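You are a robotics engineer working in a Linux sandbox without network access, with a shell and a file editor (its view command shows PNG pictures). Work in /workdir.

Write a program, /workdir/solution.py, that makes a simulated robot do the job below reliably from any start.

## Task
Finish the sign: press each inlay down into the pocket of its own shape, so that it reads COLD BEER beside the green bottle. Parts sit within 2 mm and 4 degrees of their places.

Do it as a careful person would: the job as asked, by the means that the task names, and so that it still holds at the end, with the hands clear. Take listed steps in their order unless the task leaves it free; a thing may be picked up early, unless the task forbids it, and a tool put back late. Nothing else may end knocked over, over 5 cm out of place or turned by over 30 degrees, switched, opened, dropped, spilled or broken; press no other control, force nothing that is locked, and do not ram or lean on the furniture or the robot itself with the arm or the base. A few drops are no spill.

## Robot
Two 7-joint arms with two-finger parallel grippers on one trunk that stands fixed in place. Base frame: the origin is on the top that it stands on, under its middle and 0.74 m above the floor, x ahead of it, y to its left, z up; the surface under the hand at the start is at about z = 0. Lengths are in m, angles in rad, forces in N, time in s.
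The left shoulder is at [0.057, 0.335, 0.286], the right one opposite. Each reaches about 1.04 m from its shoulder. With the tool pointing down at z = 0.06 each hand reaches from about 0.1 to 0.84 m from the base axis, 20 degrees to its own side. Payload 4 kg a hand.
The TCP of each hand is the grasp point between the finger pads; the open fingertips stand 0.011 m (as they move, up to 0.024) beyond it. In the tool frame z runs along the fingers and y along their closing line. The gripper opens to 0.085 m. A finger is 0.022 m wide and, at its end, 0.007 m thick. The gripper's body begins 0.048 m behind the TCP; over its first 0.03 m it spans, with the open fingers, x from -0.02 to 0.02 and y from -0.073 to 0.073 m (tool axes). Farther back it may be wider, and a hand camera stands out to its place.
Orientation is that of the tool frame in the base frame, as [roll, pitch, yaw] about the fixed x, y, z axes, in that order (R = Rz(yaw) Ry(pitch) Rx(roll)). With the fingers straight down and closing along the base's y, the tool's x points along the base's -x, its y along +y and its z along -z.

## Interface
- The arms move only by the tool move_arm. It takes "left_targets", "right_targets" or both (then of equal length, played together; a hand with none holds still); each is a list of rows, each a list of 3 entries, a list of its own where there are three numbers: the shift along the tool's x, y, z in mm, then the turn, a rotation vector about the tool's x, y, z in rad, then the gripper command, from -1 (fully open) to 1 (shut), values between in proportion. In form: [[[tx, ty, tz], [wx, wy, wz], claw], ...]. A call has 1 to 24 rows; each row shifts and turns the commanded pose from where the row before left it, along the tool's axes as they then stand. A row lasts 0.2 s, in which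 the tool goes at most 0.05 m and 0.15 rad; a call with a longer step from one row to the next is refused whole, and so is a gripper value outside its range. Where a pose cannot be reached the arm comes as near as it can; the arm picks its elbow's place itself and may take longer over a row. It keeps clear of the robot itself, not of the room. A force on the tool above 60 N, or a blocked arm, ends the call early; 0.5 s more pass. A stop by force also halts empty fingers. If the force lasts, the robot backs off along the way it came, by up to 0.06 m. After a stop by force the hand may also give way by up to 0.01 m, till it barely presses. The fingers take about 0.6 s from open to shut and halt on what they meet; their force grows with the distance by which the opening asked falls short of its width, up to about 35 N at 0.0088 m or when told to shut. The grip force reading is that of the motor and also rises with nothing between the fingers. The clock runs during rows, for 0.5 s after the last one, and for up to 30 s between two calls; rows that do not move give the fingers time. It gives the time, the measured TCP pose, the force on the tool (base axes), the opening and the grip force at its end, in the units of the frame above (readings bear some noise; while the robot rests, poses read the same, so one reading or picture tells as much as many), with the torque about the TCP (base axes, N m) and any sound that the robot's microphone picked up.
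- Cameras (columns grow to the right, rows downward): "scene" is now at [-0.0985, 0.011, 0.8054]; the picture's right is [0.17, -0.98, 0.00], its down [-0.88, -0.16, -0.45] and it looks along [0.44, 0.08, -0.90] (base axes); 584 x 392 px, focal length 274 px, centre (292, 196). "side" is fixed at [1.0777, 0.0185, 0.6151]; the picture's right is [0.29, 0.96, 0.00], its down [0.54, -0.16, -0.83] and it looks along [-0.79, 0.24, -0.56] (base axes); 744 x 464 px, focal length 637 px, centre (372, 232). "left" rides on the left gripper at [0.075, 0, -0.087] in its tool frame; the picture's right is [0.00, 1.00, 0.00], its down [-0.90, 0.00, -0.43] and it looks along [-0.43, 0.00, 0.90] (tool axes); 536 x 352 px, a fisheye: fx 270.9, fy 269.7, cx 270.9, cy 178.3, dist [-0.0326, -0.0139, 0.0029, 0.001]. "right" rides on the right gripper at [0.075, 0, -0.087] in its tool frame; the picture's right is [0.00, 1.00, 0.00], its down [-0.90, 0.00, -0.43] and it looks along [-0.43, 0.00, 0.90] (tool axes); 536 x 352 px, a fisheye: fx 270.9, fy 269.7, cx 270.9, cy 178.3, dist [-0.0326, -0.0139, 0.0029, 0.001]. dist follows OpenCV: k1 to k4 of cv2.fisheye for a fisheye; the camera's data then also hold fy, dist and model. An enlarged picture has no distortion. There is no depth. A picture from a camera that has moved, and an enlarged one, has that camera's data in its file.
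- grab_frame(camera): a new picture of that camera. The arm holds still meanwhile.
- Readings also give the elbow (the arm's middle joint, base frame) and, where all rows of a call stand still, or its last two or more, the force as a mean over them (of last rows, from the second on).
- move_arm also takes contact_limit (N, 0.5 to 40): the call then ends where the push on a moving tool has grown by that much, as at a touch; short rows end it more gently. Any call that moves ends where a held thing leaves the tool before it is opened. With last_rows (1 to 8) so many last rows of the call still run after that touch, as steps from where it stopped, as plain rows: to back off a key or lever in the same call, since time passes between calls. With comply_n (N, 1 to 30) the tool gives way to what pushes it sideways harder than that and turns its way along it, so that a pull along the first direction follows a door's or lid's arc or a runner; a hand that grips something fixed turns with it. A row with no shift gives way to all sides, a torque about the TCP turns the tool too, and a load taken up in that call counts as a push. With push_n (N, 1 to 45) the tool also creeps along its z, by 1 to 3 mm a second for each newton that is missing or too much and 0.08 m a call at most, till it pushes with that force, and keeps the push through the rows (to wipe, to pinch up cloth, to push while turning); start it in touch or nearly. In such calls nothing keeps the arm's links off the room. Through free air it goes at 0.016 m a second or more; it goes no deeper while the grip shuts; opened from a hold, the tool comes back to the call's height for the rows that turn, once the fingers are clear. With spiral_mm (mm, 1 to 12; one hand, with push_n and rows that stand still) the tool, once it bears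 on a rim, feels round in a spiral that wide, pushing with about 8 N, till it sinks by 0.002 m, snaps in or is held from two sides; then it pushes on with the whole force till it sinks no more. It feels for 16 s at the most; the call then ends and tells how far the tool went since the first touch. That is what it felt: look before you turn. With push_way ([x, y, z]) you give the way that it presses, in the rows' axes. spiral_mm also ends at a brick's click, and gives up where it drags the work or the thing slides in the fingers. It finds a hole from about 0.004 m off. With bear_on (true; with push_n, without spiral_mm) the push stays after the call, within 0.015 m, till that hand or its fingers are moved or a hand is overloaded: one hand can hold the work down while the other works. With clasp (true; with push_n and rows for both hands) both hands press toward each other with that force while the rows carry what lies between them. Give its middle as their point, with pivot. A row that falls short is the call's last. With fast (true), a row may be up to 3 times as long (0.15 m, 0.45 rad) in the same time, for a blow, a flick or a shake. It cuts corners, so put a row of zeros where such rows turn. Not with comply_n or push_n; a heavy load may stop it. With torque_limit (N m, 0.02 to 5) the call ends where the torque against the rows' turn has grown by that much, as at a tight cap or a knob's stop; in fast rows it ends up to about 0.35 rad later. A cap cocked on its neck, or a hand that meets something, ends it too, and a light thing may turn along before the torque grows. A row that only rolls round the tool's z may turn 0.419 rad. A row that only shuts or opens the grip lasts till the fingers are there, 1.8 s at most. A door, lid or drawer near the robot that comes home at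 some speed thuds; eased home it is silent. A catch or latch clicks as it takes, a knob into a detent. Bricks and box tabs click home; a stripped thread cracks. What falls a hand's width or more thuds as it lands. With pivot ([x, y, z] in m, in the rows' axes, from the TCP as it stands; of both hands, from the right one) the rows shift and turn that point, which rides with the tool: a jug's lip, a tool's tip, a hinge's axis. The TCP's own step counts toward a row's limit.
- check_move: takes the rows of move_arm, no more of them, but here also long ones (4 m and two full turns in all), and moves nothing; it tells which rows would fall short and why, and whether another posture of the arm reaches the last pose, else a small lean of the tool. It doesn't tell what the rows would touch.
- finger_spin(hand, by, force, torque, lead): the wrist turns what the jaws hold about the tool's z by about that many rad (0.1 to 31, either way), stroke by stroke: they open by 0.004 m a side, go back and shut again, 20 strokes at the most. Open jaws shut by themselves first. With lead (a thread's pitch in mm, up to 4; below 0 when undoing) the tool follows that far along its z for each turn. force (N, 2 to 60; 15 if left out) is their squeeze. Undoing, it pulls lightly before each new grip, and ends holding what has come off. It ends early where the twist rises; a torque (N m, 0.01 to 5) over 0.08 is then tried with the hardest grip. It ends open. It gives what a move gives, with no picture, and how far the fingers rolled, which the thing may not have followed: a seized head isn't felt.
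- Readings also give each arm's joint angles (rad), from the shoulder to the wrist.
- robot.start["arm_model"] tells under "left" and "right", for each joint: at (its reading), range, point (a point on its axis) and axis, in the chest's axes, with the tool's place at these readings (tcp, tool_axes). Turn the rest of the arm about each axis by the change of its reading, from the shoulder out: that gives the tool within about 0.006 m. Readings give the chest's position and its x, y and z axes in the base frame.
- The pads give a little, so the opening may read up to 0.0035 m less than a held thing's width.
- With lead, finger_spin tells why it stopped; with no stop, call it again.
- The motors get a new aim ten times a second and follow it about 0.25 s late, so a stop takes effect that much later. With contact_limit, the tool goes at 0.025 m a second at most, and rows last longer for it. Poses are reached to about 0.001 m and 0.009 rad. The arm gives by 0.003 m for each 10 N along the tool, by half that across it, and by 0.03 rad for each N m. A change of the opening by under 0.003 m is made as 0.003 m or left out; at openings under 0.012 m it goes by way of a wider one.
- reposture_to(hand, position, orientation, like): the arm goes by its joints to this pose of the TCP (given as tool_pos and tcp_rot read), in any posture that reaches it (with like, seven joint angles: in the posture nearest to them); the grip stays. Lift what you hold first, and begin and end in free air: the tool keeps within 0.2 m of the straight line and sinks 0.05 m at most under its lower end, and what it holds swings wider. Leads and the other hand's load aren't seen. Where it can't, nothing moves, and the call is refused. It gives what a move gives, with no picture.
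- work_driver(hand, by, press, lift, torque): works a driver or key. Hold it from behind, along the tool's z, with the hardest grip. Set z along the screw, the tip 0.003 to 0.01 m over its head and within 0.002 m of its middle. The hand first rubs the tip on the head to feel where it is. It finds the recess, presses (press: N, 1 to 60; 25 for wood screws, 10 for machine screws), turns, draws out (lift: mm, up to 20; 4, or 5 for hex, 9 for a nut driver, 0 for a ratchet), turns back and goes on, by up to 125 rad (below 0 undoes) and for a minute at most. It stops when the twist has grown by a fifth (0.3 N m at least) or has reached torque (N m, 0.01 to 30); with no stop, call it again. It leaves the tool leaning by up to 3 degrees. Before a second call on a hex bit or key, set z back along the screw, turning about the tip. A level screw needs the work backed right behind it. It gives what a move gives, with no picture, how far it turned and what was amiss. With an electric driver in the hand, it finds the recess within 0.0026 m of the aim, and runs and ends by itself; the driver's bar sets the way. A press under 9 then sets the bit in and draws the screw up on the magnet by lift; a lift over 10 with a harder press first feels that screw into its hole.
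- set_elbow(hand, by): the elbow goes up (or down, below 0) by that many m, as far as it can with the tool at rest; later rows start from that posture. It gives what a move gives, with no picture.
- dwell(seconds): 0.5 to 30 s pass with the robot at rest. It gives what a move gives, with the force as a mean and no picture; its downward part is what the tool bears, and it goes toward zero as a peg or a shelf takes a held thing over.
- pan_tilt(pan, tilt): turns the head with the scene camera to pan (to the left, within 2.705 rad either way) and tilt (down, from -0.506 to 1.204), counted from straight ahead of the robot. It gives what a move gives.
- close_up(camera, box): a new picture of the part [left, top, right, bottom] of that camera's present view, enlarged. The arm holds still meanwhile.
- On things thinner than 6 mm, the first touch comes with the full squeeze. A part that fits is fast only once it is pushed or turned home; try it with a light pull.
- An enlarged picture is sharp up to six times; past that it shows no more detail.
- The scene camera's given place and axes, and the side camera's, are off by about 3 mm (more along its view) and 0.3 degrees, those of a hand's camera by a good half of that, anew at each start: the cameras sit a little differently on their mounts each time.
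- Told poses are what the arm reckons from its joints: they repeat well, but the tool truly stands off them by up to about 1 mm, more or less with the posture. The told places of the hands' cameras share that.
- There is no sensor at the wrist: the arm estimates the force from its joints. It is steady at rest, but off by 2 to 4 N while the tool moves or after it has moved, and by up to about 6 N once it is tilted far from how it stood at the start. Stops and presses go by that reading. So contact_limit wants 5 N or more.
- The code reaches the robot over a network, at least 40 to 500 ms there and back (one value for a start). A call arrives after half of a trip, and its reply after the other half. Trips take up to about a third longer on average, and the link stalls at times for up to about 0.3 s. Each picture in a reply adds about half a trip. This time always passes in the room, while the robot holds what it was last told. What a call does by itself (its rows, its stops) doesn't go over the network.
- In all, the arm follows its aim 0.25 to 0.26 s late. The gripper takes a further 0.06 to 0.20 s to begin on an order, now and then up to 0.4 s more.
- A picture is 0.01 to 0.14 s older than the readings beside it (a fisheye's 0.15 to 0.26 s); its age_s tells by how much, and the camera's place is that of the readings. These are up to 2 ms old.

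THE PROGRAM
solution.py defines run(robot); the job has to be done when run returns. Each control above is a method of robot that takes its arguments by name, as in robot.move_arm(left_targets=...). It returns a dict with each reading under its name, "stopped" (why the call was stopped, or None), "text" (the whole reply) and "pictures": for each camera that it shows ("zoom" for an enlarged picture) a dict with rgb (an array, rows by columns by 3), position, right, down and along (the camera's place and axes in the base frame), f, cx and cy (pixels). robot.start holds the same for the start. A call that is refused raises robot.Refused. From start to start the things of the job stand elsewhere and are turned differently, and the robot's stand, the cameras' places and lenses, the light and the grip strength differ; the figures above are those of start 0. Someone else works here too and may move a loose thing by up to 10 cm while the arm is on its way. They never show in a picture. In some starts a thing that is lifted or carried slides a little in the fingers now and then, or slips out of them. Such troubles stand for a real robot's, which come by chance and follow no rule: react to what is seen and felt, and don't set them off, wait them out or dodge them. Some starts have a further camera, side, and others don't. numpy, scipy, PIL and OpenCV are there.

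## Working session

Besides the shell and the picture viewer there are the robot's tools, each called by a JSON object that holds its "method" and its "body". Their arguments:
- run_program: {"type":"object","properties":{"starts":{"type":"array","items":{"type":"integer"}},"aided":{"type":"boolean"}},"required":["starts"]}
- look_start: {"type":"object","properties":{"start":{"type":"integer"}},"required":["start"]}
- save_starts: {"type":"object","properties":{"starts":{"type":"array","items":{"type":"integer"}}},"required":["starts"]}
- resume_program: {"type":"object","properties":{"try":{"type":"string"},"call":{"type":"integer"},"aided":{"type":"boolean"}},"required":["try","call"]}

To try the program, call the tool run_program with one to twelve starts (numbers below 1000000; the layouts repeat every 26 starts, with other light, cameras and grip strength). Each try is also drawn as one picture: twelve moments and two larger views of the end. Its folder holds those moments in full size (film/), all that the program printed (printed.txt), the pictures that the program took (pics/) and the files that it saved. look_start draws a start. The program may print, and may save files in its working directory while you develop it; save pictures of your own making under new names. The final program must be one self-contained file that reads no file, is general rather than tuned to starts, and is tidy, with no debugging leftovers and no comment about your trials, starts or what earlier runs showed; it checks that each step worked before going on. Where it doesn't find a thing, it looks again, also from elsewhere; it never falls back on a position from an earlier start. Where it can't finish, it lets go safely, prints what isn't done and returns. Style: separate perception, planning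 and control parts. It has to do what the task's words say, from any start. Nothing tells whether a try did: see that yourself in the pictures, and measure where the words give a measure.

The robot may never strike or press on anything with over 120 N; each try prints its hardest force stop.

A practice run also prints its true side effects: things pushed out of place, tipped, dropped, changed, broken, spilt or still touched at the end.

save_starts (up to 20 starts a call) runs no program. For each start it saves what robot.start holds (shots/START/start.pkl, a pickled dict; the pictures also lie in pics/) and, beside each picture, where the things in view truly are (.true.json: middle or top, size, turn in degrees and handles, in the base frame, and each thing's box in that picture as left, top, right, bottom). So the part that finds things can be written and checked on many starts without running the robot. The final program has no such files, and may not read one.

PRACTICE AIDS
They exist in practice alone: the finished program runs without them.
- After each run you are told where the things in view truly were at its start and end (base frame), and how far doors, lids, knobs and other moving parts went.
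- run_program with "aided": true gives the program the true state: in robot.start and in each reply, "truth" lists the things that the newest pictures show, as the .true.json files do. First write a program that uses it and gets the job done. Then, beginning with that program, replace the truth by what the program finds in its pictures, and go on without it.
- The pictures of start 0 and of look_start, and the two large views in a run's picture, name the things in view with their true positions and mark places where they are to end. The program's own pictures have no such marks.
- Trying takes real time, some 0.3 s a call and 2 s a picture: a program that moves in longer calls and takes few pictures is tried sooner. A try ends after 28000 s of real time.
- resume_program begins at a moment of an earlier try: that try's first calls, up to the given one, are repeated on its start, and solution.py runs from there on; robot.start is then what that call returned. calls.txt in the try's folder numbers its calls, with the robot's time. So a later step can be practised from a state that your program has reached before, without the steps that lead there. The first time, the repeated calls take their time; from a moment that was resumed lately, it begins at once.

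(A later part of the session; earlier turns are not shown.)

```bash
cd /workdir && sed -n 1,560p dev/main.py
```

```text
"""Finishes the COLD BEER sign: finds each inlay, carries it over and presses it into its pocket.

Poses are 4 x 4 matrices in the base frame, lengths are in m and angles in rad. The frame of an
inlay, of a pocket and of the board lies in the middle of its top face, with y up the lettering.
"""
from collections import namedtuple
from itertools import product

import cv2
import numpy as np
from numpy.linalg import inv, norm
from scipy import fft
from scipy.ndimage import map_coordinates
from scipy.optimize import least_squares
from scipy.spatial.transform import Rotation

MM = 0.001


class Setback(Exception):
    """A step did not have the result that it should have."""


# ======================================== Geometry ========================================

def frame(position=(0, 0, 0), turn=(0, 0, 0)):
    pose = np.eye(4)
    pose[:3, :3] = Rotation.from_rotvec(turn).as_matrix()
    pose[:3, 3] = position
    return pose


def flat(x=0.0, y=0.0, z=0.0, yaw=0.0):
    cos, sin = np.cos(yaw), np.sin(yaw)
    return np.array([[cos, -sin, 0, x], [sin, cos, 0, y], [0, 0, 1, z], [0, 0, 0, 1]])


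def raised(pose, height):
    return flat(z=height) @ pose


def apply(pose, points):
    return np.asarray(points) @ pose[:3, :3].T + pose[:3, 3]


def twist(pose):
    return np.r_[pose[:3, 3], Rotation.from_matrix(pose[:3, :3]).as_rotvec()]


def near(pose, other, distance, angle):
    offset = twist(inv(pose) @ other)
    return norm(offset[:3]) < distance and norm(offset[3:]) < angle


def yaw_of(pose):
    return np.arctan2(pose[1, 0] - pose[0, 1], pose[0, 0] + pose[1, 1])


def tilt_of(pose):
    return np.arccos(min(pose[2, 2], 1.0))


def level(pose):
    return flat(*pose[:3, 3], yaw_of(pose))


def leans(*angles):
    """No turn, and then a lean by each angle toward eight sides."""
    ways = np.arange(8) * np.pi / 4
    return [np.eye(4)] + [frame(turn=(angle * np.cos(way), angle * np.sin(way), 0)) for angle in angles for way in ways]


def with_z(points, z):
    return np.c_[points, np.broadcast_to(z, len(points))]


def square(centre, half):
    """Nine points that span a level square, or a rectangle if half is a pair."""
    return centre + with_z(np.array(list(product((-1, 0, 1), repeat=2))) * half, 0)


def sample_rings(rings):
    """Points 1 mm apart on closed polygons, without the corners, and their outward normals."""
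    points, normals = [], []
    for ring in rings:
        for a, b in zip(ring, np.roll(ring, -1, axis=0)):
            length = norm(b - a)
            along = (b - a) / length
            count = max(0, int(length / MM - 1.4))
            points += [(a + b) / 2 + (i - (count - 1) / 2) * MM * along for i in range(count)]
            normals += [(along[1], -along[0])] * count
    return np.array(points), np.array(normals)


# ======================================== The parts ========================================

THICKNESS = 18 * MM
SEATED_TOP = 12 * MM
POCKET_FLOOR = 5 * MM
LEAD_IN = 0.5 * MM

# Outer ring first, then the holes; in mm from the lower left corner.
OUTLINES = {
    "C": [[(9, 0), (29, 0), (38, 9), (38, 17), (27, 17), (27, 14), (24, 11), (14, 11), (11, 14), (11, 34),
           (14, 37), (24, 37), (27, 34), (27, 31), (38, 31), (38, 39), (29, 48), (9, 48), (0, 39), (0, 9)]],
    "O": [[(9, 0), (29, 0), (38, 9), (38, 39), (29, 48), (9, 48), (0, 39), (0, 9)],
          [(14, 11), (11, 14), (11, 34), (14, 37), (24, 37), (27, 34), (27, 14), (24, 11)]],
    "L": [[(0, 0), (38, 0), (38, 12), (12, 12), (12, 48), (0, 48)]],
    "D": [[(0, 0), (27, 0), (38, 11), (38, 37), (27, 48), (0, 48)],
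          [(11, 11), (11, 37), (23, 37), (27, 33), (27, 15), (23, 11)]],
    "B": [[(0, 0), (31, 0), (38, 7), (38, 18), (32, 24), (38, 30), (38, 41), (31, 48), (0, 48)],
          [(11, 10), (11, 19), (26, 19), (26, 10)], [(11, 29), (11, 38), (26, 38), (26, 29)]],
    "E": [[(0, 0), (38, 0), (38, 10.5), (11, 10.5), (11, 19), (31, 19), (31, 29), (11, 29), (11, 37.5),
           (38, 37.5), (38, 48), (0, 48)]],
    "R": [[(0, 0), (11, 0), (11, 18), (18, 18), (26, 0), (38, 0), (29.5, 20.5), (38, 30), (38, 41), (31, 48),
           (0, 48)], [(11, 28), (11, 38), (26, 38), (26, 28)]],
    "bottle": [[(3, 0), (31, 0), (34, 3), (34, 66), (24, 86), (23, 110), (24.5, 113), (24.5, 120),
                (9.5, 120), (9.5, 113), (11, 110), (10, 86), (0, 66), (0, 3)]],
}
BEVELLED = ("C", "O", "L", "D", "E")

# Where flat sides face each other, best first: middle (x, y), closing axis and width, in mm.
HOLDS = {
    "C": [(19, 24, "y", 48), (19, 24, "x", 38)],
    "O": [(19, 24, "y", 48), (19, 24, "x", 38)],
    "L": [(8, 24, "y", 48), (19, 8, "x", 38), (6, 28, "x", 12)],
    "D": [(16, 24, "y", 48), (19, 24, "x", 38)],
    "B": [(17, 24, "y", 48), (19, 24, "x", 38)],
    "E": [(19, 24, "y", 48), (19, 8, "x", 38), (19, 40, "x", 38)],
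    "R": [(19, 24, "y", 48), (19, 33, "x", 38)],
    "bottle": [(17, 52, "x", 34), (17, 22, "x", 34), (17, 99, "x", 12.5)],
}


class Shape:
    """A flat part: an outline, THICKNESS deep."""
    CELL = 0.25 * MM

    def __init__(self, name, outline):
        self.name = name
        self.half = np.max(outline[0], axis=0) * MM / 2
        rings = [np.array(ring) * MM - self.half for ring in outline]
        self.points, self.normals = sample_rings(rings)
        self.rim_points, self.rim_normals = sample_rings(rings[:1])
        self.bevel = 0.5 * MM if name in BEVELLED else 0.0
        self.green = name == "bottle"
        self.tint = np.float32([-1, 1, 0] if self.green else [0, 0.4, 0.6])
        self.origin = -self.half - 30 * MM
        mask = np.zeros(np.int32(-2 * self.origin[::-1] / self.CELL) + 1, np.uint8)
        cv2.fillPoly(mask, [np.int32(np.round((ring - self.origin) / self.CELL * 16)) for ring in rings], 1, shift=4)
        outside, inside = (cv2.distanceTransform(part, cv2.DIST_L2, 5) for part in (1 - mask, mask))
        self.field = (outside - inside) * self.CELL
        self.face = with_z(np.argwhere(self.field[::8, ::8].T < -1.5 * MM) * 8 * self.CELL + self.origin, 0)

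    def distance(self, points):
        """Signed distance from the outline, seen from above."""
        cell = (points[..., :2] - self.origin) / self.CELL
        return map_coordinates(self.field, [cell[..., 1], cell[..., 0]], order=1, mode="nearest")

    def box(self, margin=0.0):
        return np.vstack([square([0, 0, z], self.half + margin) for z in (0, -THICKNESS)])

    def hides(self, eye, points, margin):
        share = (np.linspace(-THICKNESS, 0, 7)[:, None] - points[:, 2]) / (eye[2] - points[:, 2])
        on_ray = points + share[..., None] * (eye - points)
        return ((self.distance(on_ray) < margin) & (share > 0)).any(axis=0)

    def facing(self, eye):
        """How much of its side shows at each point of the outline, for each m of thickness."""
        return np.sum((eye[:2] - self.points) * self.normals, axis=1) / eye[2]

    def round_bevel(self, angle):
        """The outline, and its depth under the face, where the bevel has turned that far from the side."""
        return self.points - self.normals * self.bevel * (1 - np.cos(angle))[:, None], self.bevel * (1 - np.sin(angle))

    def edges(self, eye):
        """The outline of the top face, except where it can't be told from the foot of its side."""
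        facing = self.facing(eye)
        points, depth = self.round_bevel(np.arctan(np.where(facing > 0, 1.0, -facing)))
        distinct = abs(facing - 0.06) > 0.06
        return with_z(points, -depth)[distinct], with_z(self.normals, 0)[distinct]

    def edges_and_foot(self, eye):
        facing = self.facing(eye)
        points, depth = self.round_bevel(np.arctan(facing))
        foot = with_z(points, depth + 0.6 * self.bevel + 0.3 * MM - THICKNESS)
        shown = (facing > 0.2) & ~self.hides(eye, foot, -0.3 * MM)
        top, normals = self.edges(eye)
        return np.vstack([top, foot[shown]]), np.vstack([normals, with_z(self.normals, 0)[shown]])

    def pocket_edges(self, eye):
        """Where the light floor of this shape's pocket ends: at a wall's foot, or behind the near rim."""
        facing = np.sum((self.rim_points - eye[:2]) * self.rim_normals, axis=1) / eye[2]
        foot = facing > -0.095
        points = self.rim_points + self.rim_normals * np.where(foot, -0.07 * MM, LEAD_IN)[:, None]
        return with_z(points, np.where(foot, -POCKET_FLOOR, -0.2 * MM)), with_z(self.rim_normals, 0)


Part = namedtuple("Part", "shape pose")

SHAPES = {name: Shape(name, outline) for name, outline in OUTLINES.items()}
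BOARD = Shape("board", [[(0, 0), (284, 0), (284, 158), (0, 158)]])
BRACKET = Shape("bracket", [[(0, 0), (46, 0), (46, 46), (0, 46)]])
BRACKETS = [Part(BRACKET, flat(x * MM, y * MM, -10 * MM)) for x, y in product((-134, 134), (-71, 71))]
POCKETS = [Part(SHAPES[name], flat(x * MM, y * MM)) for name, x, y in [
    ("C", -104, 36), ("O", -52, 36), ("L", 0, 36), ("D", 52, 36),
    ("B", -104, -36), ("E", -52, -36), ("E", 0, -36), ("R", 52, -36), ("bottle", 106, 0)]]
POCKET_TINT = np.float32([0, 1, 0])


class World:
    """What is known of the board and the inlays.

    A pocket is pressed once an inlay was put into it, and filled while that inlay is seen to be there.
    """

    def __init__(self):
        self.board = None
        self.loose = []
        self.pressed, self.filled = set(), set()

    def pocket(self, index):
        return self.board @ POCKETS[index].pose

    def seat(self, index):
        return raised(self.pocket(index), SEATED_TOP)

    def open_pockets(self):
        return [index for index in range(len(POCKETS)) if index not in self.filled]

    def seated(self):
        return [Part(POCKETS[index].shape, self.seat(index)) for index in self.filled]

    def fixed(self):
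        brackets = [Part(shape, self.board @ pose) for shape, pose in BRACKETS]
        return [Part(BOARD, self.board)] + brackets + self.seated()

    def lack(self, shape):
        """How many more open pockets than known loose inlays there are of a shape."""
        wanted = sum(POCKETS[index].shape is shape for index in self.open_pockets())
        return wanted - sum(inlay.shape is shape for inlay in self.loose)

    def missing(self):
        return [shape for shape in SHAPES.values() if self.lack(shape) > 0]

    def crowded(self, inlay):
        """Whether a loose inlay may lie on the board or on another one."""
        outline = apply(inlay.pose, with_z(inlay.shape.rim_points, 0))
        others = [part for part in self.loose + self.fixed() if part is not inlay]
        return any(shape.distance(apply(inv(pose), outline)).min() < 3 * MM for shape, pose in others)

    def buried(self, index):
        """Whether a loose inlay lies on the one in that pocket and may hide it."""
        seat = self.seat(index)[:3, 3]
        return any(pose[2, 3] > seat[2] and norm(pose[:2, 3] - seat[:2]) < norm(shape.half) + 25 * MM
                   for shape, pose in self.loose)

    def forget(self, place, radius=20 * MM):
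        self.loose = [inlay for inlay in self.loose if norm(inlay.pose[:2, 3] - place[:2, 3]) > radius]

    def note(self, inlay):
        self.forget(inlay.pose)
        self.loose.append(inlay)


# ======================================== The hand ========================================

FINGERS_DOWN = np.diag([-1.0, 1.0, -1.0, 1.0])
WRIST = flat(z=-0.3095)
CAMERA_MOUNT = frame((0.075, 0, -0.087), (0, -0.4451, 0)) @ flat(yaw=np.pi / 2)
FULL_GAP = 85 * MM
PAD_HALF_WIDTH = 11 * MM
FINGER_THICKNESS = 7.5 * MM


def fingertip(gap):
    """How far the fingertips stand beyond the TCP; they swing on links as they shut."""
    link, pivot = 57.15 * MM, 5 * MM
    return 11 * MM + np.sqrt(link ** 2 - (gap / 2 - pivot) ** 2) - np.sqrt(link ** 2 - (FULL_GAP / 2 - pivot) ** 2)


# ======================================== Perception ========================================

Fit = namedtuple("Fit", "pose support")
FLAT_SPREAD = [5 * MM, 5 * MM, 2 * MM, 0.01, 0.01, 0.1]
LOOSE_SPREAD = [5 * MM, 5 * MM, 10 * MM, 0.1, 0.1, 0.1]


def camera_pose(data):
    pose = frame(data["position"])
    pose[:3, :3] = Rotation.from_matrix(np.c_[data["right"], data["down"], data["along"]]).as_matrix()
    return pose


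class View:
    """What a camera at a pose can see; a hand's camera has the fingers in its way."""

    def __init__(self, lens, pose, tool=None, gap=0.0):
        self.lens, self.pose, self.tool, self.gap = lens, pose, tool, gap
        self.eye = pose[:3, 3]
        self.size = np.array(lens["rgb"].shape[1::-1])

    def pixels(self, points):
        lens = self.lens
        x, y, z = np.moveaxis(apply(inv(self.pose), points), -1, 0)
        if lens.get("model") == "fisheye":
            radius = np.maximum(np.hypot(x, y), 1e-9)
            angle = np.arctan2(radius, z)
            scale = angle * np.polyval(np.r_[lens["dist"][::-1], 1], angle ** 2) / radius
        else:
            scale = 1 / np.maximum(z, 1e-3)
        column, row = lens["cx"] + lens["f"] * x * scale, lens["cy"] + lens.get("fy", lens["f"]) * y * scale
        return np.stack([column, row], axis=-1) - 0.5

    def inside(self, pixels, margin):
        return ((pixels > margin) & (pixels < self.size - 1 - margin)).all(axis=-1)

    def box_round(self, points):
        pixels = self.pixels(points)
        low = np.clip(np.floor(pixels.min(axis=0)), 0, self.size - 20)
        high = np.clip(np.ceil(pixels.max(axis=0)), low + 20, self.size)
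        return [int(value) for value in (*low, *high)]

    def sees(self, points, blockers=(), margin=0.0):
        seen = self.inside(self.pixels(points), 4)
        for shape, pose in blockers:
            seen &= ~shape.hides(apply(inv(pose), self.eye), apply(inv(pose), points), 1.5 * MM + margin)
        return seen if self.tool is None else seen & ~self.behind_hand(points)

    def behind_hand(self, points):
        eye, points = apply(inv(self.tool), self.eye), apply(inv(self.tool), points)
        x, y, z = np.moveaxis(points + np.linspace(0, 0.8, 33)[:, None, None] * (eye - points), -1, 0)
        outward, back = abs(y) - self.gap / 2, fingertip(self.gap) - z
        thickness = 9 * MM + 0.8 * np.maximum(back - 10 * MM, 0)
        finger = (abs(x) < 12.5 * MM) & (back > -MM) & (outward > -MM) & (outward < thickness)
        body = (abs(x) < 22 * MM) & (abs(y) < 75 * MM) & np.where(outward > -2 * MM, back > 45 * MM, z < -56 * MM)
        return (finger | body).any(axis=0)

    def at_height(self, pose, z):
        """The pose moved along the line of sight to that height."""
        ray = pose[:3, 3] - self.eye
        return flat(*(ray * (z - pose[2, 3]) / ray[2])) @ pose


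class Picture(View):
    def __init__(self, data, correction, tool=None, gap=0.0):
        self.told = camera_pose(data)
        self.rgb = cv2.GaussianBlur(np.float32(data["rgb"]), (0, 0), 0.7)
        super().__init__(data, self.told @ correction, tool, gap)

    def colours(self, points):
        pixels = np.float32(self.pixels(points))[None]
        return cv2.remap(self.rgb, pixels, None, cv2.INTER_LINEAR, borderMode=cv2.BORDER_REPLICATE)[0] + 1

    def slopes(self, tint, places):
        """Which way the picture brightens at a grid of places, as complex numbers of size up to 1."""
        pixels = np.float32(self.pixels(places))
        spacing = np.median(norm(np.diff(pixels, axis=1), axis=-1))
        image = cv2.GaussianBlur(self.rgb @ tint, (0, 0), spacing / 2)
        dy, dx = np.gradient(cv2.remap(image, pixels, None, cv2.INTER_LINEAR, borderMode=cv2.BORDER_REPLICATE))
        return np.complex64((dx + 1j * dy) / np.sqrt(dx ** 2 + dy ** 2 + 16) * self.inside(pixels, 1))

    def steps(self, tint, points, normals, reach):
        """For each edge point, the strongest bright-to-dark step within reach pixels across the edge."""
        start = self.pixels(points)
        along = self.pixels(points + np.cross([0, 0, 1], normals) * 1e-4) - start
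        along /= norm(along, axis=1)[:, None]
        across = along[:, ::-1] * [1, -1]
        across *= np.sign(np.sum((self.pixels(points + normals * 1e-4) - start) * across, axis=1))[:, None]
        offsets = np.arange(-reach - 1, reach + 1.01, 0.5)
        at = start[:, None, None] + offsets[:, None, None] * across[:, None, None]
        at = at + np.arange(-2, 3)[:, None] * along[:, None, None]
        profile = map_coordinates(self.rgb @ tint, [at[..., 1], at[..., 0]], order=1, mode="nearest").mean(axis=2)
        fall = profile[:, :-2] - profile[:, 2:]
        best = np.clip(fall.argmax(axis=1), 1, fall.shape[1] - 2)
        before, peak, after = (fall[np.arange(len(points)), best + i] for i in (-1, 0, 1))
        fine = np.clip((before - after) / np.minimum(before - 2 * peak + after, -1e-9), -2, 2) / 4
        clear = (peak > 1.5) & (peak >= before) & (peak >= after)
        return start + (offsets[best + 1] + fine)[:, None] * across, across, clear


def fit_edges(picture, edges, tint, guess, spread, reach, blockers=()):
    """Moves a model from the guess till its edges lie on those in the picture.

    spread is how far each of the six coordinates is expected to be off, reach how far an edge may be.
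    The support is the share of the visible model edges that the picture bears out.
    """
    pose, prior = guess, np.diag(1 / np.array(spread, float) ** 2)
    nudges = [frame(nudge[:3], nudge[3:]) for nudge in np.eye(6) * 1e-6]
    for reach in np.geomspace(reach, 0.3 * MM, 5):
        local, normals = edges(apply(inv(pose), picture.eye))
        seen = picture.sees(apply(pose, local), blockers, reach)
        if seen.sum() < 25:
            return Fit(pose, 0.0)
        local, normals = local[seen], normals[seen] @ pose[:3, :3].T
        pixel = np.median(apply(inv(picture.pose) @ pose, local)[:, 2]) / picture.lens["f"]
        found, across, clear = picture.steps(tint, apply(pose, local), normals, max(2, np.ceil(reach / pixel)))

        def misses(trial):
            return np.sum((picture.pixels(apply(trial, local)) - found) * across, axis=1) * pixel

        for tolerance in (0.6 * reach, 0.3 * reach, 0.2 * reach):
            miss = misses(pose)
            slope = np.array([misses(pose @ nudge) - miss for nudge in nudges]) / 1e-6
            weight = clear / ((1 + (miss / max(tolerance, pixel / 2)) ** 2) * max(0.25 * MM, reach / 2, pixel)) ** 2
            pull = slope @ (weight * miss) + prior @ twist(inv(guess) @ pose)
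            step = -np.linalg.solve(slope * weight @ slope.T + prior, pull)
            pose = pose @ frame(step[:3], step[3:])
    return Fit(pose, np.mean(clear & (abs(misses(pose)) < max(0.35 * MM, pixel))))


def match_outline(slopes, points, normals, warp):
    """For each cell of a slope map, how well an outline that is bright inside lies there, and at what yaw.

    warp is the 2 x 2 matrix that takes the outline's plane to the map.
    """
    radius = int(norm(points, axis=1).max() * norm(warp, 2)) + 1
    size = [fft.next_fast_len(length + radius) for length in slopes.shape]
    spectrum = fft.fft2(slopes, size)
    scores, yaws = np.zeros(slopes.shape), np.zeros(slopes.shape)
    for yaw in np.linspace(0, 2 * np.pi, 4 * radius, endpoint=False):
        placing = warp @ flat(yaw=yaw)[:2, :2]
        columns, rows = np.int32(np.round(placing @ points.T))
        outward = normals @ inv(placing) @ [1, 1j]
        stencil = np.zeros(size, np.complex64)
        np.add.at(stencil, (rows, columns), np.complex64(-outward / abs(outward) / len(points)))
        score = fft.ifft2(spectrum * fft.fft2(stencil).conj()).real[:slopes.shape[0], :slopes.shape[1]]
        yaws[score > scores] = yaw
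        scores = np.maximum(scores, score)
    return scores, yaws


def grid(half, cell):
    x, y = np.meshgrid(np.arange(-half, half, cell), np.arange(-half, half, cell))
    return np.dstack([x, y, np.zeros_like(x)])


def board_edges(eye):
    parts = [(pose, *shape.pocket_edges(apply(inv(pose), eye))) for shape, pose in POCKETS]
    return np.vstack([apply(pose, points) for pose, points, _ in parts]), np.vstack([part[2] for part in parts])


def fit_pockets(picture, edges, guess, spread, pitch, blockers=()):
    """The best of the fits from nine starts round the guess; the dark walls offer many wrong edges."""
    starts = [guess @ flat(*offset) for offset in square([0, 0, 0], pitch)]
    fits = [fit_edges(picture, edges, POCKET_TINT, start, spread, pitch, blockers) for start in starts]
    return max(fits, key=lambda fit: fit.support)


def find_board(picture, centre, half, spread):
    """The dark board with its light pockets within half of the centre, or None."""
    cell = 3 * MM
    places = grid(half, cell) + centre
    points = np.vstack([BOARD.points] + [shape.rim_points + pose[:2, 3] for shape, pose in POCKETS])
    normals = np.vstack([-BOARD.normals] + [shape.rim_normals for shape, _ in POCKETS])
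    slopes = picture.slopes(POCKET_TINT, places - [0, 0, POCKET_FLOOR / 2])
    scores, yaws = match_outline(slopes, points, normals, np.eye(2) / cell)
    peak = np.unravel_index(scores.argmax(), scores.shape)
    fits = [fit_pockets(picture, board_edges, flat(*places[peak], yaws[peak] + flip), spread, 4 * MM)
            for flip in (0, np.pi)]
    best = max(fits, key=lambda fit: fit.support)
    return best.pose if best.support > 0.6 else None


def solve_mount(sightings):
    """The board's pose and the error of a hand camera's mount, from (picture, board pose) pairs."""
    corners = BOARD.box()[:9]

    def unpack(x):
        return flat(x[0], x[1], THICKNESS, x[2]), frame(x[3:6], x[6:])

    def misses(x):
        board, mount = unpack(x)
        seen = [apply(picture.told @ mount @ inv(picture.pose) @ pose, corners) for picture, pose in sightings]
        return np.r_[np.ravel(seen - apply(board, corners)) / MM, x[3:6] / (3 * MM), x[6:] / 0.004]

    first = sightings[0][1]
    return unpack(least_squares(misses, np.r_[first[:2, 3], yaw_of(first), np.zeros(6)], x_scale=MM).x)


def likeness(picture, shape, fit):
    """How much of the picture a fit explains by its edges and its even face; 0 for a wrong colour."""
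    face = picture.colours(apply(fit.pose, shape.face))
    around = picture.colours(apply(fit.pose, with_z(shape.rim_points + shape.rim_normals * 6 * MM, 0)))
    colour = red, green, blue = np.median(face, axis=0)
    paler = blue / red > 1.22 * np.percentile(around[:, 2] / around[:, 0], 25)
    if not (green > 1.25 * red and green > 1.15 * blue if shape.green else paler and green < 1.1 * red):
        return 0.0
    even = np.mean(norm(face - colour, axis=1) < 0.18 * norm(colour))
    return len(shape.points) * (5 * fit.support - 3) + len(shape.face) * (3 * even - 1.5)


def find_inlays(picture, centre, half, attitudes, spread=LOOSE_SPREAD, least_likeness=400):
    """The inlays whose top is within half of the centre, about at its height, and leans about like an attitude.

    The first attitude is the likeliest one.
    """
    cell = 2 * MM
    places, ray = grid(half, cell) + centre, picture.eye - centre
    matches = []
    for shape in SHAPES.values():
        slopes = picture.slopes(shape.tint, places)
        for attitude in attitudes:
            warp = (attitude[:2, :2] - np.outer(ray[:2] / ray[2], attitude[2, :2])) / cell
            scores, yaws = match_outline(slopes, shape.points, shape.normals, warp)
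            trust = 1.0 if attitude is attitudes[0] else 0.93
            matches.append((scores * trust, yaws, shape, attitude, trust))
    promise = np.max([(scores - 0.72) * len(shape.points) for scores, _, shape, *_ in matches], axis=0)
    found = []
    while promise.max() > 0:
        spot = norm(places - places[np.unravel_index(promise.argmax(), promise.shape)], axis=-1) < 5 * MM
        promise[spot] = 0
        ranked = sorted(matches, key=lambda match: -match[0][spot].max())[:10]
        readings = []
        for (scores, yaws, shape, attitude, trust), flip in product(ranked, (0, np.pi)):
            best = scores[spot].argmax()
            if scores[spot][best] > ranked[0][0][spot].max() - 0.12:
                guess = flat(*places[spot][best]) @ attitude @ flat(yaw=yaws[spot][best] + flip)
                fit = fit_edges(picture, shape.edges, shape.tint, guess, spread, 3 * MM)
                readings.append((trust * likeness(picture, shape, fit), Part(shape, fit.pose)))
        merit, inlay = max(readings, key=lambda reading: reading[0])
        if merit > least_likeness:
            found.append(inlay)
            local = apply(inv(picture.at_height(inlay.pose, centre[2])), places)
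            promise[inlay.shape.distance(local) < 14 * MM] = 0
    return found


def fit_inlay(picture, edges, tint, guesses, least_support):
    """The pose that the picture bears out best, or None; guesses are (pose, spread), the likeliest first."""
    best = Fit(None, least_support - 0.05)
    for guess, spread in guesses:
        if best.support < 0.85:
            fit = fit_edges(picture, edges, tint, guess, spread, 3 * MM)
            best = fit if fit.support > best.support + 0.05 else best
    return best.pose


def measure_loose(picture, inlay):
    """The full pose of an inlay that may lie on something or lean against it, or None."""
    guesses = [(picture.at_height(inlay.pose, inlay.pose[2, 3] + dz) @ lean, LOOSE_SPREAD)
               for lean, dz in product(leans(0.25), (0, 9 * MM, -9 * MM))]
    pose = fit_inlay(picture, inlay.shape.edges, inlay.shape.tint, guesses, 0.7)
    return level(pose) if pose is not None and tilt_of(pose) < 0.05 else pose


def measure_held(picture, shape, expected):
    """The pose of the inlay in the tool frame; between the pads it can only slide and swing."""
    closing = abs(expected[1, :3])
    snug = np.r_[1.5 * MM - 0.8 * MM * closing, 0.004 + 0.02 * closing]
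    slid = np.r_[4 * MM - 3 * MM * closing, 0.01 + 0.1 * closing]
    guesses = [(picture.tool @ expected, snug)]
    guesses += [(picture.tool @ frame((x * MM, 0, z * MM), (0, swing, 0)) @ expected, slid)
                for swing, x, z in product((0, -0.2, 0.2), (0, -5, 5), (0, 5))]
    pose = fit_inlay(picture, shape.edges_and_foot, shape.tint, guesses, 0.6)
    return None if pose is None else inv(picture.tool) @ pose


def measure_pocket(picture, shape, guess, blockers):
    spread = [3 * MM, 3 * MM, MM, 0.003, 0.003, 0.005]
```

```bash
cd /workdir && sed -n 560,1130p dev/main.py
```

```text
    spread = [3 * MM, 3 * MM, MM, 0.003, 0.003, 0.005]
    fit = fit_pockets(picture, shape.pocket_edges, guess, spread, 2.25 * MM, blockers)
    return fit.pose if fit.support > 0.6 else None


def nearest_twin(shape, pose, like):
    """The O looks the same after half a turn."""
    turned = shape.name == "O" and pose[:3, 0] @ like[:3, 0] < 0
    return pose @ flat(yaw=np.pi) if turned else pose


# ======================================== Planning ========================================

GRIP_DEPTH = 9.5 * MM
LOOK_HEIGHT = 55 * MM
CARRY_TOP = 62 * MM

Grasp = namedtuple("Grasp", "tool width cost key")
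Plan = namedtuple("Plan", "hand inlay pocket grasp")


class Reach:
    """An arm's workspace, in polar coordinates of its wrist about its shoulder.

    The winding is the hand's yaw counted from the arm's azimuth. The last joint lets it run
    from -2 pi to 0, so a route that keeps within that never has to unwind.
    """
    NEAREST, FARTHEST = 0.247, 0.730

    def __init__(self, shoulder):
        self.shoulder = np.asarray(shoulder)

    def polar(self, tool):
        x, y, _ = (tool @ WRIST)[:3, 3] - self.shoulder
        azimuth, yaw = np.arctan2(y, x), yaw_of(tool @ FINGERS_DOWN)
        lean = twist(flat(yaw=-yaw) @ tool @ FINGERS_DOWN)[3:5]
        return np.r_[np.hypot(x, y), azimuth, tool[2, 3], (yaw - azimuth) % (2 * np.pi) - 2 * np.pi, lean]

    def tool(self, radius, azimuth, z, winding, lean_x=0.0, lean_y=0.0):
        wrist = flat(*self.shoulder, azimuth) @ flat(radius, yaw=winding) @ frame(turn=(lean_x, lean_y, 0))
        tool = wrist @ FINGERS_DOWN @ inv(WRIST)
        return raised(tool, z - tool[2, 3])

    def above(self, place, z, winding):
        """The upright tool pose at that height that comes nearest to being over the place."""
        x, y = place[:2] - self.shoulder[:2]
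        return self.tool(np.clip(np.hypot(x, y), 0.28, 0.64), np.arctan2(y, x), z, winding)

    def route(self, start, goal, count):
        return [self.tool(*point) for point in np.linspace(self.polar(start), self.polar(goal), count + 1)[1:]]

    def strain(self, tool):
        """0 well within the workspace, 1 at its limits and infinite beyond them."""
        wrist = (tool @ WRIST)[:3, 3] - self.shoulder
        winding = (yaw_of(tool @ FINGERS_DOWN) - np.arctan2(wrist[1], wrist[0])) % (2 * np.pi)
        margin = min((norm(wrist) - self.NEAREST) / 0.04, (self.FARTHEST - norm(wrist)) / 0.04,
                     (np.pi - abs(winding - np.pi) - 0.2) / 0.4)
        return max(0.0, 1 - margin) if margin > 0 else np.inf


def grasps(shape):
    """Tool poses in the inlay's frame; the hand may lean in the plane of its pads."""
    for rank, (x, y, axis, width) in enumerate(HOLDS[shape.name]):
        for flip, lean in product((0, np.pi), (0, -0.15, 0.15, -0.3, 0.3, -0.45, 0.45)):
            depth = GRIP_DEPTH - PAD_HALF_WIDTH * abs(np.sin(lean))
            tips = flat(*(np.array([x, y]) * MM - shape.half), -depth, flip + (np.pi / 2 if axis == "x" else 0))
            tool = tips @ FINGERS_DOWN @ frame(turn=(0, lean, 0)) @ flat(z=-fingertip(width * MM))
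            yield Grasp(tool, width * MM, 1.5 * rank + 8 * abs(lean), (shape.name, rank, flip))


GRASPS = {shape: list(grasps(shape)) for shape in SHAPES.values()}


def look_pose(inlay_pose, grasp):
    return inlay_pose @ raised(grasp.tool, LOOK_HEIGHT)


def finger_room(inlay, grasp, world):
    """How far each finger may stand off the inlay's side without meeting anything else."""
    tool = inlay.pose @ grasp.tool
    others = [part for part in world.loose if norm(part.pose[:3, 3] - inlay.pose[:3, 3]) > 20 * MM] + world.fixed()
    outward = np.arange(0, 20) * MM
    x, y, side = np.meshgrid(np.linspace(-1, 1, 5) * (PAD_HALF_WIDTH + MM), outward + grasp.width / 2, (-1, 1))
    tips = apply(tool, np.stack([x, y * side, np.full(x.shape, fingertip(grasp.width))], axis=-1))
    blocked = tips[..., 2] < MM
    for shape, pose in others:
        if norm(pose[:2, 3] - tool[:2, 3]) < norm(shape.half) + 60 * MM:
            local = apply(inv(pose), tips)
            blocked |= (shape.distance(local) < 0) & (local[..., 2] < 1.5 * MM)
    return min(outward[blocked.any(axis=(1, 2))], default=outward[-1]) - FINGER_THICKNESS


def opening(inlay, grasp, world):
    return grasp.width + 2 * np.clip(finger_room(inlay, grasp, world) / 2, 1.5 * MM, 7 * MM)


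def stations(plan, world):
    """The tool poses that a plan passes: over the inlay, at it, over the pocket and in it."""
    inlay, seat, tool = plan.inlay.pose, world.seat(plan.pocket), plan.grasp.tool
    return [look_pose(inlay, plan.grasp), inlay @ tool, look_pose(seat, plan.grasp), seat @ tool]


def discouragement(plan, failed):
    """The cost of being like plans that have failed: the same grasp, or the same place."""
    return sum(4 * (other.hand == plan.hand and other.grasp.key == plan.grasp.key)
               + 10 * (norm(other.inlay.pose[:2, 3] - plan.inlay.pose[:2, 3]) < 10 * MM) for other in failed)


def rank_plans(world, reaches, active, failed):
    """All ways to bring a loose inlay to its pocket, the easiest first; what lies on top goes first."""
    ranked = []
    for inlay, pocket in product(world.loose, world.open_pockets()):
        if POCKETS[pocket].shape is not inlay.shape:
            continue
        urgency = max(0.0, (inlay.pose[2, 3] - THICKNESS) / MM - 5)
        for grasp in GRASPS[inlay.shape]:
            room = finger_room(inlay, grasp, world)
            if room < MM:
                continue
            base = grasp.cost + max(0.0, 9 - room / MM) ** 2 / 8 - urgency
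            for hand, reach in reaches.items():
                plan = Plan(hand, inlay, pocket, grasp)
                strain = max(reach.strain(tool) for tool in stations(plan, world))
                if strain <= 1:
                    ranked.append((base + 2 * strain + (hand != active) + discouragement(plan, failed), plan))
    return [plan for _, plan in sorted(ranked, key=lambda entry: entry[0])]


def viewing_pose(view_from, reach, held, pocket, blockers):
    """A tool pose beside the pocket from which the camera sees the most of it past the held inlay."""
    over = raised(pocket, CARRY_TOP - THICKNESS) @ inv(held.pose)
    rim = apply(pocket, with_z(held.shape.rim_points[::3], -POCKET_FLOOR / 2))

    def merit(tool):
        seen = view_from(tool).sees(rim, blockers + [Part(held.shape, tool @ held.pose)], 2 * MM)
        return seen.mean() - 5 * norm(tool[:2, 3] - over[:2, 3]) - 0.1 * reach.strain(tool)

    shifts = product((35 * MM, 42 * MM, 50 * MM, 60 * MM), np.arange(12) * np.pi / 6 + yaw_of(pocket))
    return max((flat(size * np.cos(way), size * np.sin(way)) @ over for size, way in shifts), key=merit)


# ======================================== Control ========================================

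PARK_AZIMUTH = {"left": 1.3, "right": -0.15}


class Head:
    def __init__(self, robot):
        self.robot = robot
        self.correction = np.eye(4)
        self.frame = None

    def turn(self, pan, tilt):
        self.robot.pan_tilt(pan=pan, tilt=tilt)
        self.frame = self.robot.grab_frame(camera="scene")["pictures"]["scene"]
        return Picture(self.frame, self.correction)

    def look(self, points):
        box = View(self.frame, camera_pose(self.frame) @ self.correction).box_round(points)
        return Picture(self.robot.close_up(camera="scene", box=box)["pictures"]["zoom"], self.correction)


class Arm:
    """One arm with its gripper and camera. Each move starts from the measured pose, so errors don't add up."""
    ROW_SHIFT, ROW_TURN, MOST_ROWS = 40 * MM, 0.14, 24

    def __init__(self, robot, hand):
        self.robot, self.hand = robot, hand
        self.lens = robot.start["pictures"][hand]
        first, second = robot.start["arm_model"][hand]["point"][:2]
        self.reach = Reach(np.add(robot.start["chest position"], [*first[:2], second[2]]))
        self.correction = np.eye(4)
        self.claw = -1.0
        self.parked = False
        self.read(robot.start)

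    def read(self, reply):
        self.pose = frame(reply[self.hand + "_tool_pos"])
        self.pose[:3, :3] = Rotation.from_euler("xyz", reply[self.hand + "_tcp_rot"]).as_matrix()
        self.gap = reply[self.hand + "_finger_gap"]
        self.stopped = reply["stopped"]

    def row(self, start, end):
        step = twist(inv(start) @ end)
        return [(step[:3] / MM).tolist(), step[3:].tolist(), self.claw]

    def rows(self, poses, stride):
        rows = []
        for start, end in zip([self.pose] + poses, poses):
            shift, turn = end[:3, 3] - start[:3, 3], twist(inv(start) @ end)[3:]
            count = int(np.ceil(max(norm(shift) / stride, norm(turn) / self.ROW_TURN, 1)))
            shares = np.linspace(0, 1, count + 1)
            between = [flat(*shift * share) @ start @ frame(turn=turn * share) for share in shares]
            rows += [self.row(a, b) for a, b in zip(between, between[1:])]
        return rows

    def play(self, rows, rest=0, **options):
        rows = rows + [[[0, 0, 0], [0, 0, 0], self.claw]] * rest
        self.parked = False
        for first in range(0, len(rows), self.MOST_ROWS):
            targets = {self.hand + "_targets": rows[first:first + self.MOST_ROWS]}
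            self.read(self.robot.move_arm(**targets, **options))
            if self.stopped:
                break

    def move(self, *poses, rest=0, stride=ROW_SHIFT, **options):
        """Moves through free air along straight lines."""
        self.play(self.rows(list(poses), stride), rest, **options)
        if self.stopped or not near(self.pose, poses[-1], 6 * MM, 0.06):
            raise Setback(f"the {self.hand} arm did not arrive ({self.stopped or 'it fell short'})")

    def travel(self, goal, rest=0):
        """Swings round the shoulder to the goal."""
        fine = [self.pose] + self.reach.route(self.pose, goal, 8)
        steps = np.array([twist(inv(a) @ b) for a, b in zip(fine, fine[1:])])
        size = max(norm(steps[:, :3], axis=1).max() / self.ROW_SHIFT, norm(steps[:, 3:], axis=1).max() / self.ROW_TURN)
        self.move(*self.reach.route(self.pose, goal, int(8.2 * size) + 1), rest=rest)

    def lift(self, height):
        self.play(self.rows([raised(self.pose, max(0.0, height))], 15 * MM))

    def press(self, force):
        """Goes down till it pushes with that force."""
        self.play(self.rows([raised(self.pose, -40 * MM)], 2 * MM), contact_limit=force)

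    def can_follow(self, poses):
        rows = [self.row(start, end) for start, end in zip([self.pose] + poses, poses)]
        return "short" not in self.robot.check_move(**{self.hand + "_targets": rows})["text"]

    def set_gap(self, gap):
        """Takes effect with the next rows."""
        self.claw = float(np.clip(1 - 2 * gap / FULL_GAP, -1, 1))

    def grip(self, gap):
        self.set_gap(gap)
        self.play([], rest=2)

    def park(self):
        if not self.parked:
            winding = np.clip(self.reach.polar(self.pose)[3], -5.5, -0.8)
            self.travel(self.reach.tool(0.38, PARK_AZIMUTH[self.hand], 0.25, winding))
            self.parked = True

    def view_from(self, tool):
        return View(self.lens, tool @ CAMERA_MOUNT @ self.correction, tool, self.gap)

    def look(self, points):
        reply = self.robot.close_up(camera=self.hand, box=self.view_from(self.pose).box_round(points))
        return Picture(reply["pictures"]["zoom"], self.correction, self.pose, self.gap)


class Transfer:
    """Takes one inlay from where it lies into its pocket."""
    HOVER = 2 * MM
    TOUCH, PRESS = 10, 20

    def __init__(self, arm, plan, world):
        self.arm, self.world = arm, world
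        self.inlay, self.index, self.grasp = plan.inlay, plan.pocket, plan.grasp
        self.shape = plan.inlay.shape
        self.pocket = world.pocket(plan.pocket)
        self.held = None

    def approach(self):
        """Looks at the inlay from close by; False if it lies so differently that it needs a new plan."""
        expected = self.inlay.pose
        self.arm.set_gap(opening(self.inlay, self.grasp, self.world))
        self.arm.travel(look_pose(expected, self.grasp), rest=3)
        picture = self.arm.look(apply(expected, self.shape.box(15 * MM)))
        self.world.forget(expected)
        centre, attitude = expected[:3, 3], flat(*-expected[:3, 3]) @ expected
        for inlay in find_inlays(picture, centre, norm(self.shape.half) + 20 * MM, [attitude], least_likeness=0):
            pose = measure_loose(picture, inlay)
            if pose is not None and norm(pose[:2, 3] - centre[:2]) < 20 * MM:
                self.inlay = Part(inlay.shape, nearest_twin(inlay.shape, pose, expected))
                self.world.note(self.inlay)
                return inlay.shape is self.shape and near(self.inlay.pose, expected, 10 * MM, 0.1)
        raise Setback(f"the {self.shape.name} is not where it was seen")

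    def pick(self):
        arm, grip = self.arm, self.inlay.pose @ self.grasp.tool
        arm.set_gap(opening(self.inlay, self.grasp, self.world))
        arm.move(self.inlay.pose @ raised(self.grasp.tool, 16 * MM), rest=1)
        arm.move(grip, contact_limit=10)
        if not near(arm.pose, grip, 2.5 * MM, 0.03):
            raise Setback(f"the fingers did not get down beside the {self.shape.name}")
        arm.grip(0)
        self.world.forget(self.inlay.pose)
        kept = twist(inv(arm.pose) @ grip) * [1, 0, 1, 0, 1, 0]
        self.held = frame(kept[:3], kept[3:]) @ inv(self.grasp.tool)
        self.check_grip()
        lowest = apply(self.inlay.pose, self.shape.box())[:, 2].min()
        arm.move(raised(arm.pose, max(CARRY_TOP - THICKNESS - lowest, 20 * MM)), stride=15 * MM)

    def holding(self):
        return self.held is not None and abs(self.arm.gap - self.grasp.width) < 4 * MM

    def check_grip(self):
        if not self.holding():
            raise Setback(f"the {self.shape.name} is not in the fingers")

    def look_at_held(self, also=np.empty((0, 3))):
        self.check_grip()
        picture = self.arm.look(np.vstack([apply(self.arm.pose @ self.held, self.shape.box(6 * MM)), also]))
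        held = measure_held(picture, self.shape, self.held)
        if held is None:
            raise Setback(f"the {self.shape.name} can't be made out in the fingers")
        self.held = held
        return picture

    def tool_for(self, top):
        """The tool pose that puts the inlay square to the pocket, its top that far above the board."""
        return raised(self.pocket, top) @ inv(self.held)

    def top(self):
        return (inv(self.pocket) @ self.arm.pose @ self.held)[2, 3]

    def sight_pocket(self):
        arm, seated = self.arm, self.world.seated()
        arm.travel(viewing_pose(arm.view_from, arm.reach, Part(self.shape, self.held), self.pocket, seated), rest=3)
        picture = self.look_at_held(also=apply(self.pocket, self.shape.box(5 * MM)[:9]))
        pocket = measure_pocket(picture, self.shape, self.pocket, seated + [Part(self.shape, arm.pose @ self.held)])
        if pocket is None:
            raise Setback(f"the pocket for the {self.shape.name} can't be made out")
        self.pocket = pocket

    def line_up(self):
        hover = THICKNESS + self.HOVER
        self.arm.move(self.tool_for(CARRY_TOP - THICKNESS), self.tool_for(hover + 4 * MM), stride=15 * MM, rest=3)
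        self.look_at_held()
        for _ in range(5):
            self.arm.move(self.tool_for(hover), rest=2)
            error = twist(inv(self.pocket) @ self.arm.pose @ self.held)
            if norm(error[:2]) + abs(error[5]) * norm(self.shape.half) < 0.3 * MM:
                break

    def grip_depth(self):
        """How far the fingertips reach down the inlay's sides."""
        tips = [[x, 0, fingertip(self.grasp.width)] for x in (-PAD_HALF_WIDTH, PAD_HALF_WIDTH)]
        return -apply(inv(self.held), tips)[:, 2].min()

    def regrip(self):
        """Lets the inlay settle in its pocket and takes it anew, with the fingertips clear of the board."""
        self.arm.grip(self.grasp.width + 6 * MM)
        self.held = inv(self.grasp.tool)
        self.arm.move(self.tool_for(SEATED_TOP), rest=1)
        self.arm.grip(0)

    def push_in(self):
        """Lowers the inlay, feels for the pocket if it bears on the rim, and presses it home."""
        arm, lowest = self.arm, max(SEATED_TOP, self.grip_depth())
        arm.press(self.TOUCH)
        self.check_grip()
        if self.top() > lowest + 2 * MM:
            down = arm.pose[:3, :3].T @ [0, 0, -1]
            arm.play([], rest=4, push_n=self.TOUCH, spiral_mm=2.5, push_way=down.tolist())
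        if self.top() > lowest + 3 * MM:
            return False
        if lowest > SEATED_TOP:
            self.regrip()
        self.check_grip()
        arm.press(self.PRESS)
        return self.top() < SEATED_TOP + 1.5 * MM

    def insert(self):
        for _ in range(3):
            self.sight_pocket()
            self.line_up()
            if self.push_in():
                return
            self.arm.lift(CARRY_TOP - THICKNESS - self.top())
        raise Setback(f"the {self.shape.name} does not go into its pocket")

    def let_go(self):
        self.arm.grip(self.grasp.width + 6 * MM)
        self.held = None
        self.arm.move(raised(self.arm.pose, LOOK_HEIGHT), stride=20 * MM, rest=3)

    def check_seat(self):
        seat = raised(self.pocket, SEATED_TOP)
        picture = self.arm.look(apply(seat, self.shape.box(8 * MM)))
        pose = measure_loose(picture, Part(self.shape, seat))
        if pose is None or not near(pose, seat, 4 * MM, 0.05) or pose[2, 3] > seat[2, 3] + 2.5 * MM:
            raise Setback(f"the {self.shape.name} does not sit in its pocket")
        self.world.pressed.add(self.index)
        self.world.filled.add(self.index)

    def run(self):
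        if self.approach():
            self.pick()
            self.insert()
            self.let_go()
            self.check_seat()

    def withdraw(self):
        """After a setback: puts a held inlay back where it came from and lifts the open hand clear."""
        arm = self.arm
        try:
            if self.holding():
                back = self.inlay.pose @ inv(self.held)
                over = raised(back, CARRY_TOP - THICKNESS)
                arm.lift(over[2, 3] - arm.pose[2, 3])
                arm.travel(over)
                arm.play(arm.rows([back], 10 * MM), contact_limit=7)
        except Setback as setback:
            print(setback)
        if arm.claw == 1:
            arm.grip(arm.gap + 6 * MM)
        arm.lift(0.1 - arm.pose[2, 3])


# ======================================== The job ========================================

HEAD_POSES = [(0.15, 1.15), (-0.5, 1.05), (0.7, 1.05)]
SEARCH_OFFSETS = sorted(product((-0.22, -0.075, 0.075, 0.22), np.arange(-0.45, 0.31, 0.15)), key=norm)
BY_THE_BOARD = 6
INSPECTED = 0.085
MOST_ROUNDS = 25


class Job:
    def __init__(self, robot):
        self.head = Head(robot)
        self.arms = {hand: Arm(robot, hand) for hand in ("left", "right")}
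        self.active = None
        self.world = World()
        self.failed = []
        self.troubles = (Setback, robot.Refused)

    def use(self, hand):
        """Parks every other arm."""
        for name, arm in self.arms.items():
            if name != hand:
                arm.park()
        self.active = hand
        return self.arms.get(hand)

    def locate_board(self):
        """Finds the board with the head, and calibrates all three cameras on it."""
        self.use(None)
        for pan, tilt in HEAD_POSES:
            overview = self.head.turn(pan, tilt)
            rough = find_board(overview, (0.35, 0, THICKNESS), 0.6, [0.01, 0.01, 1e-4, 1e-4, 1e-4, 0.05])
            if rough is not None:
                break
        else:
            raise Setback("the board is not in sight")
        for hand in self.arms:
            self.world.board = self.calibrate(self.use(hand), rough)
        self.head.correction = inv(overview.told) @ self.world.board @ inv(rough) @ overview.pose

    def calibrate(self, arm, board):
        sightings = []
        for winding in (-1.6, -4.7, -3.1, -0.8):
            arm.travel(arm.reach.above(board[:3, 3], 0.11, winding), rest=3)
            picture = arm.look(apply(board, BOARD.box(-10 * MM)))
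            pose = find_board(picture, board[:3, 3], 0.17, [0.01, 0.01, 0.005, 0.01, 0.01, 0.05])
            if pose is not None:
                sightings.append((picture, pose))
            if len(sightings) == 2:
                board, arm.correction = solve_mount(sightings)
                return board
        raise Setback(f"the {arm.hand} camera does not find the board")

    def take_note(self, picture, inlays):
        """Sorts the inlays that a picture shows into seated and loose ones."""
        world = self.world
        for shape, pose in inlays:
            sunk = picture.at_height(pose, THICKNESS + SEATED_TOP)
            seats = {index for index in world.pressed if POCKETS[index].shape is shape
                     and near(nearest_twin(shape, sunk, world.seat(index)), world.seat(index), 4 * MM, 0.1)}
            world.filled |= seats
            if not seats:
                world.note(Part(shape, pose))
        world.filled |= {index for index in world.pressed
                         if world.buried(index) and world.lack(POCKETS[index].shape) > 0}

    def inspect(self, spot):
        """Looks at a spot with the camera of the nearer hand, for inlays that need not lie flat."""
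        centre = np.r_[spot[:2], THICKNESS + SEATED_TOP]
        for hand in sorted(self.arms, key=lambda name: norm(self.arms[name].reach.shoulder - centre)):
            arm = self.use(hand)
            vantage = arm.reach.above(centre, 0.2, -np.pi)
            if arm.can_follow(arm.reach.route(arm.pose, vantage, 16)):
                arm.set_gap(FULL_GAP)
                arm.travel(vantage, rest=3)
                picture = arm.look(square(centre, INSPECTED + 30 * MM))
                inlays = find_inlays(picture, centre, INSPECTED + 30 * MM, leans(0.3, 0.6))
                self.take_note(picture, [inlay for inlay in inlays
                                         if abs(inlay.pose[:2, 3] - centre[:2]).max() < INSPECTED])
                return

    def inspect_anew(self, inlays):
        for inlay in inlays:
            if any(inlay is known for known in self.world.loose):
                self.world.forget(inlay.pose)
                self.inspect(inlay.pose[:3, 3])

    def survey(self):
        """Looks over the table with the head, and with a hand where an inlay may lie on something."""
        self.use(None)
        world, centre = self.world, self.world.board[:3, 3]
        world.loose, world.filled = [], set()
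        picture = self.head.look(square(centre, (0.3, 0.42)))
        self.take_note(picture, find_inlays(picture, centre, 0.42, leans(), FLAT_SPREAD, least_likeness=0))
        self.inspect_anew([inlay for inlay in world.loose if world.crowded(inlay)])
        for offset in SEARCH_OFFSETS[:BY_THE_BOARD]:
            if len(world.loose) < len(world.open_pockets()):
                self.inspect(centre[:2] + offset)

    def search(self):
        """Looks with the hands at the inlays that are left over, and all over the table for missing ones."""
        self.inspect_anew(self.world.loose[:])
        for offset in SEARCH_OFFSETS:
            if self.world.missing():
                self.inspect(self.world.board[:2, 3] + offset)

    def choose(self):
        reaches = {hand: arm.reach for hand, arm in self.arms.items()}
        for plan in rank_plans(self.world, reaches, self.active, self.failed)[:60]:
            arm = self.use(plan.hand)
            look, grip, over, seat = stations(plan, self.world)
            there, back = arm.reach.route(arm.pose, look, 7), arm.reach.route(look, over, 7)
            if arm.can_follow(there + [grip, look] + back + [seat]):
                return plan
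        return None

    def place(self, plan):
        transfer = Transfer(self.arms[plan.hand], plan, self.world)
        try:
            transfer.run()
        except self.troubles:
            self.failed.append(plan)
            transfer.withdraw()
            raise

    def work_round(self):
        """Places all inlays that can be found; False if there was none to place."""
        if self.world.board is None:
            self.locate_board()
        self.survey()
        plan = self.choose()
        if plan is None and self.world.open_pockets():
            self.search()
            plan = self.choose()
        if plan is None:
            return False
        while plan is not None:
            self.place(plan)
            plan = self.choose()
        return True

    def run(self):
        for _ in range(MOST_ROUNDS):
            try:
                if not self.work_round():
                    break
            except self.troubles as trouble:
                print(trouble)
        for arm in self.arms.values():
            try:
                arm.park()
            except self.troubles as trouble:
                print(trouble)


def run(robot):
    job = Job(robot)
    job.run()
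    left = [POCKETS[index].shape.name for index in job.world.open_pockets()]
    print("Not done: " + ", ".join(left) if left else "All inlays are in their pockets.")
```

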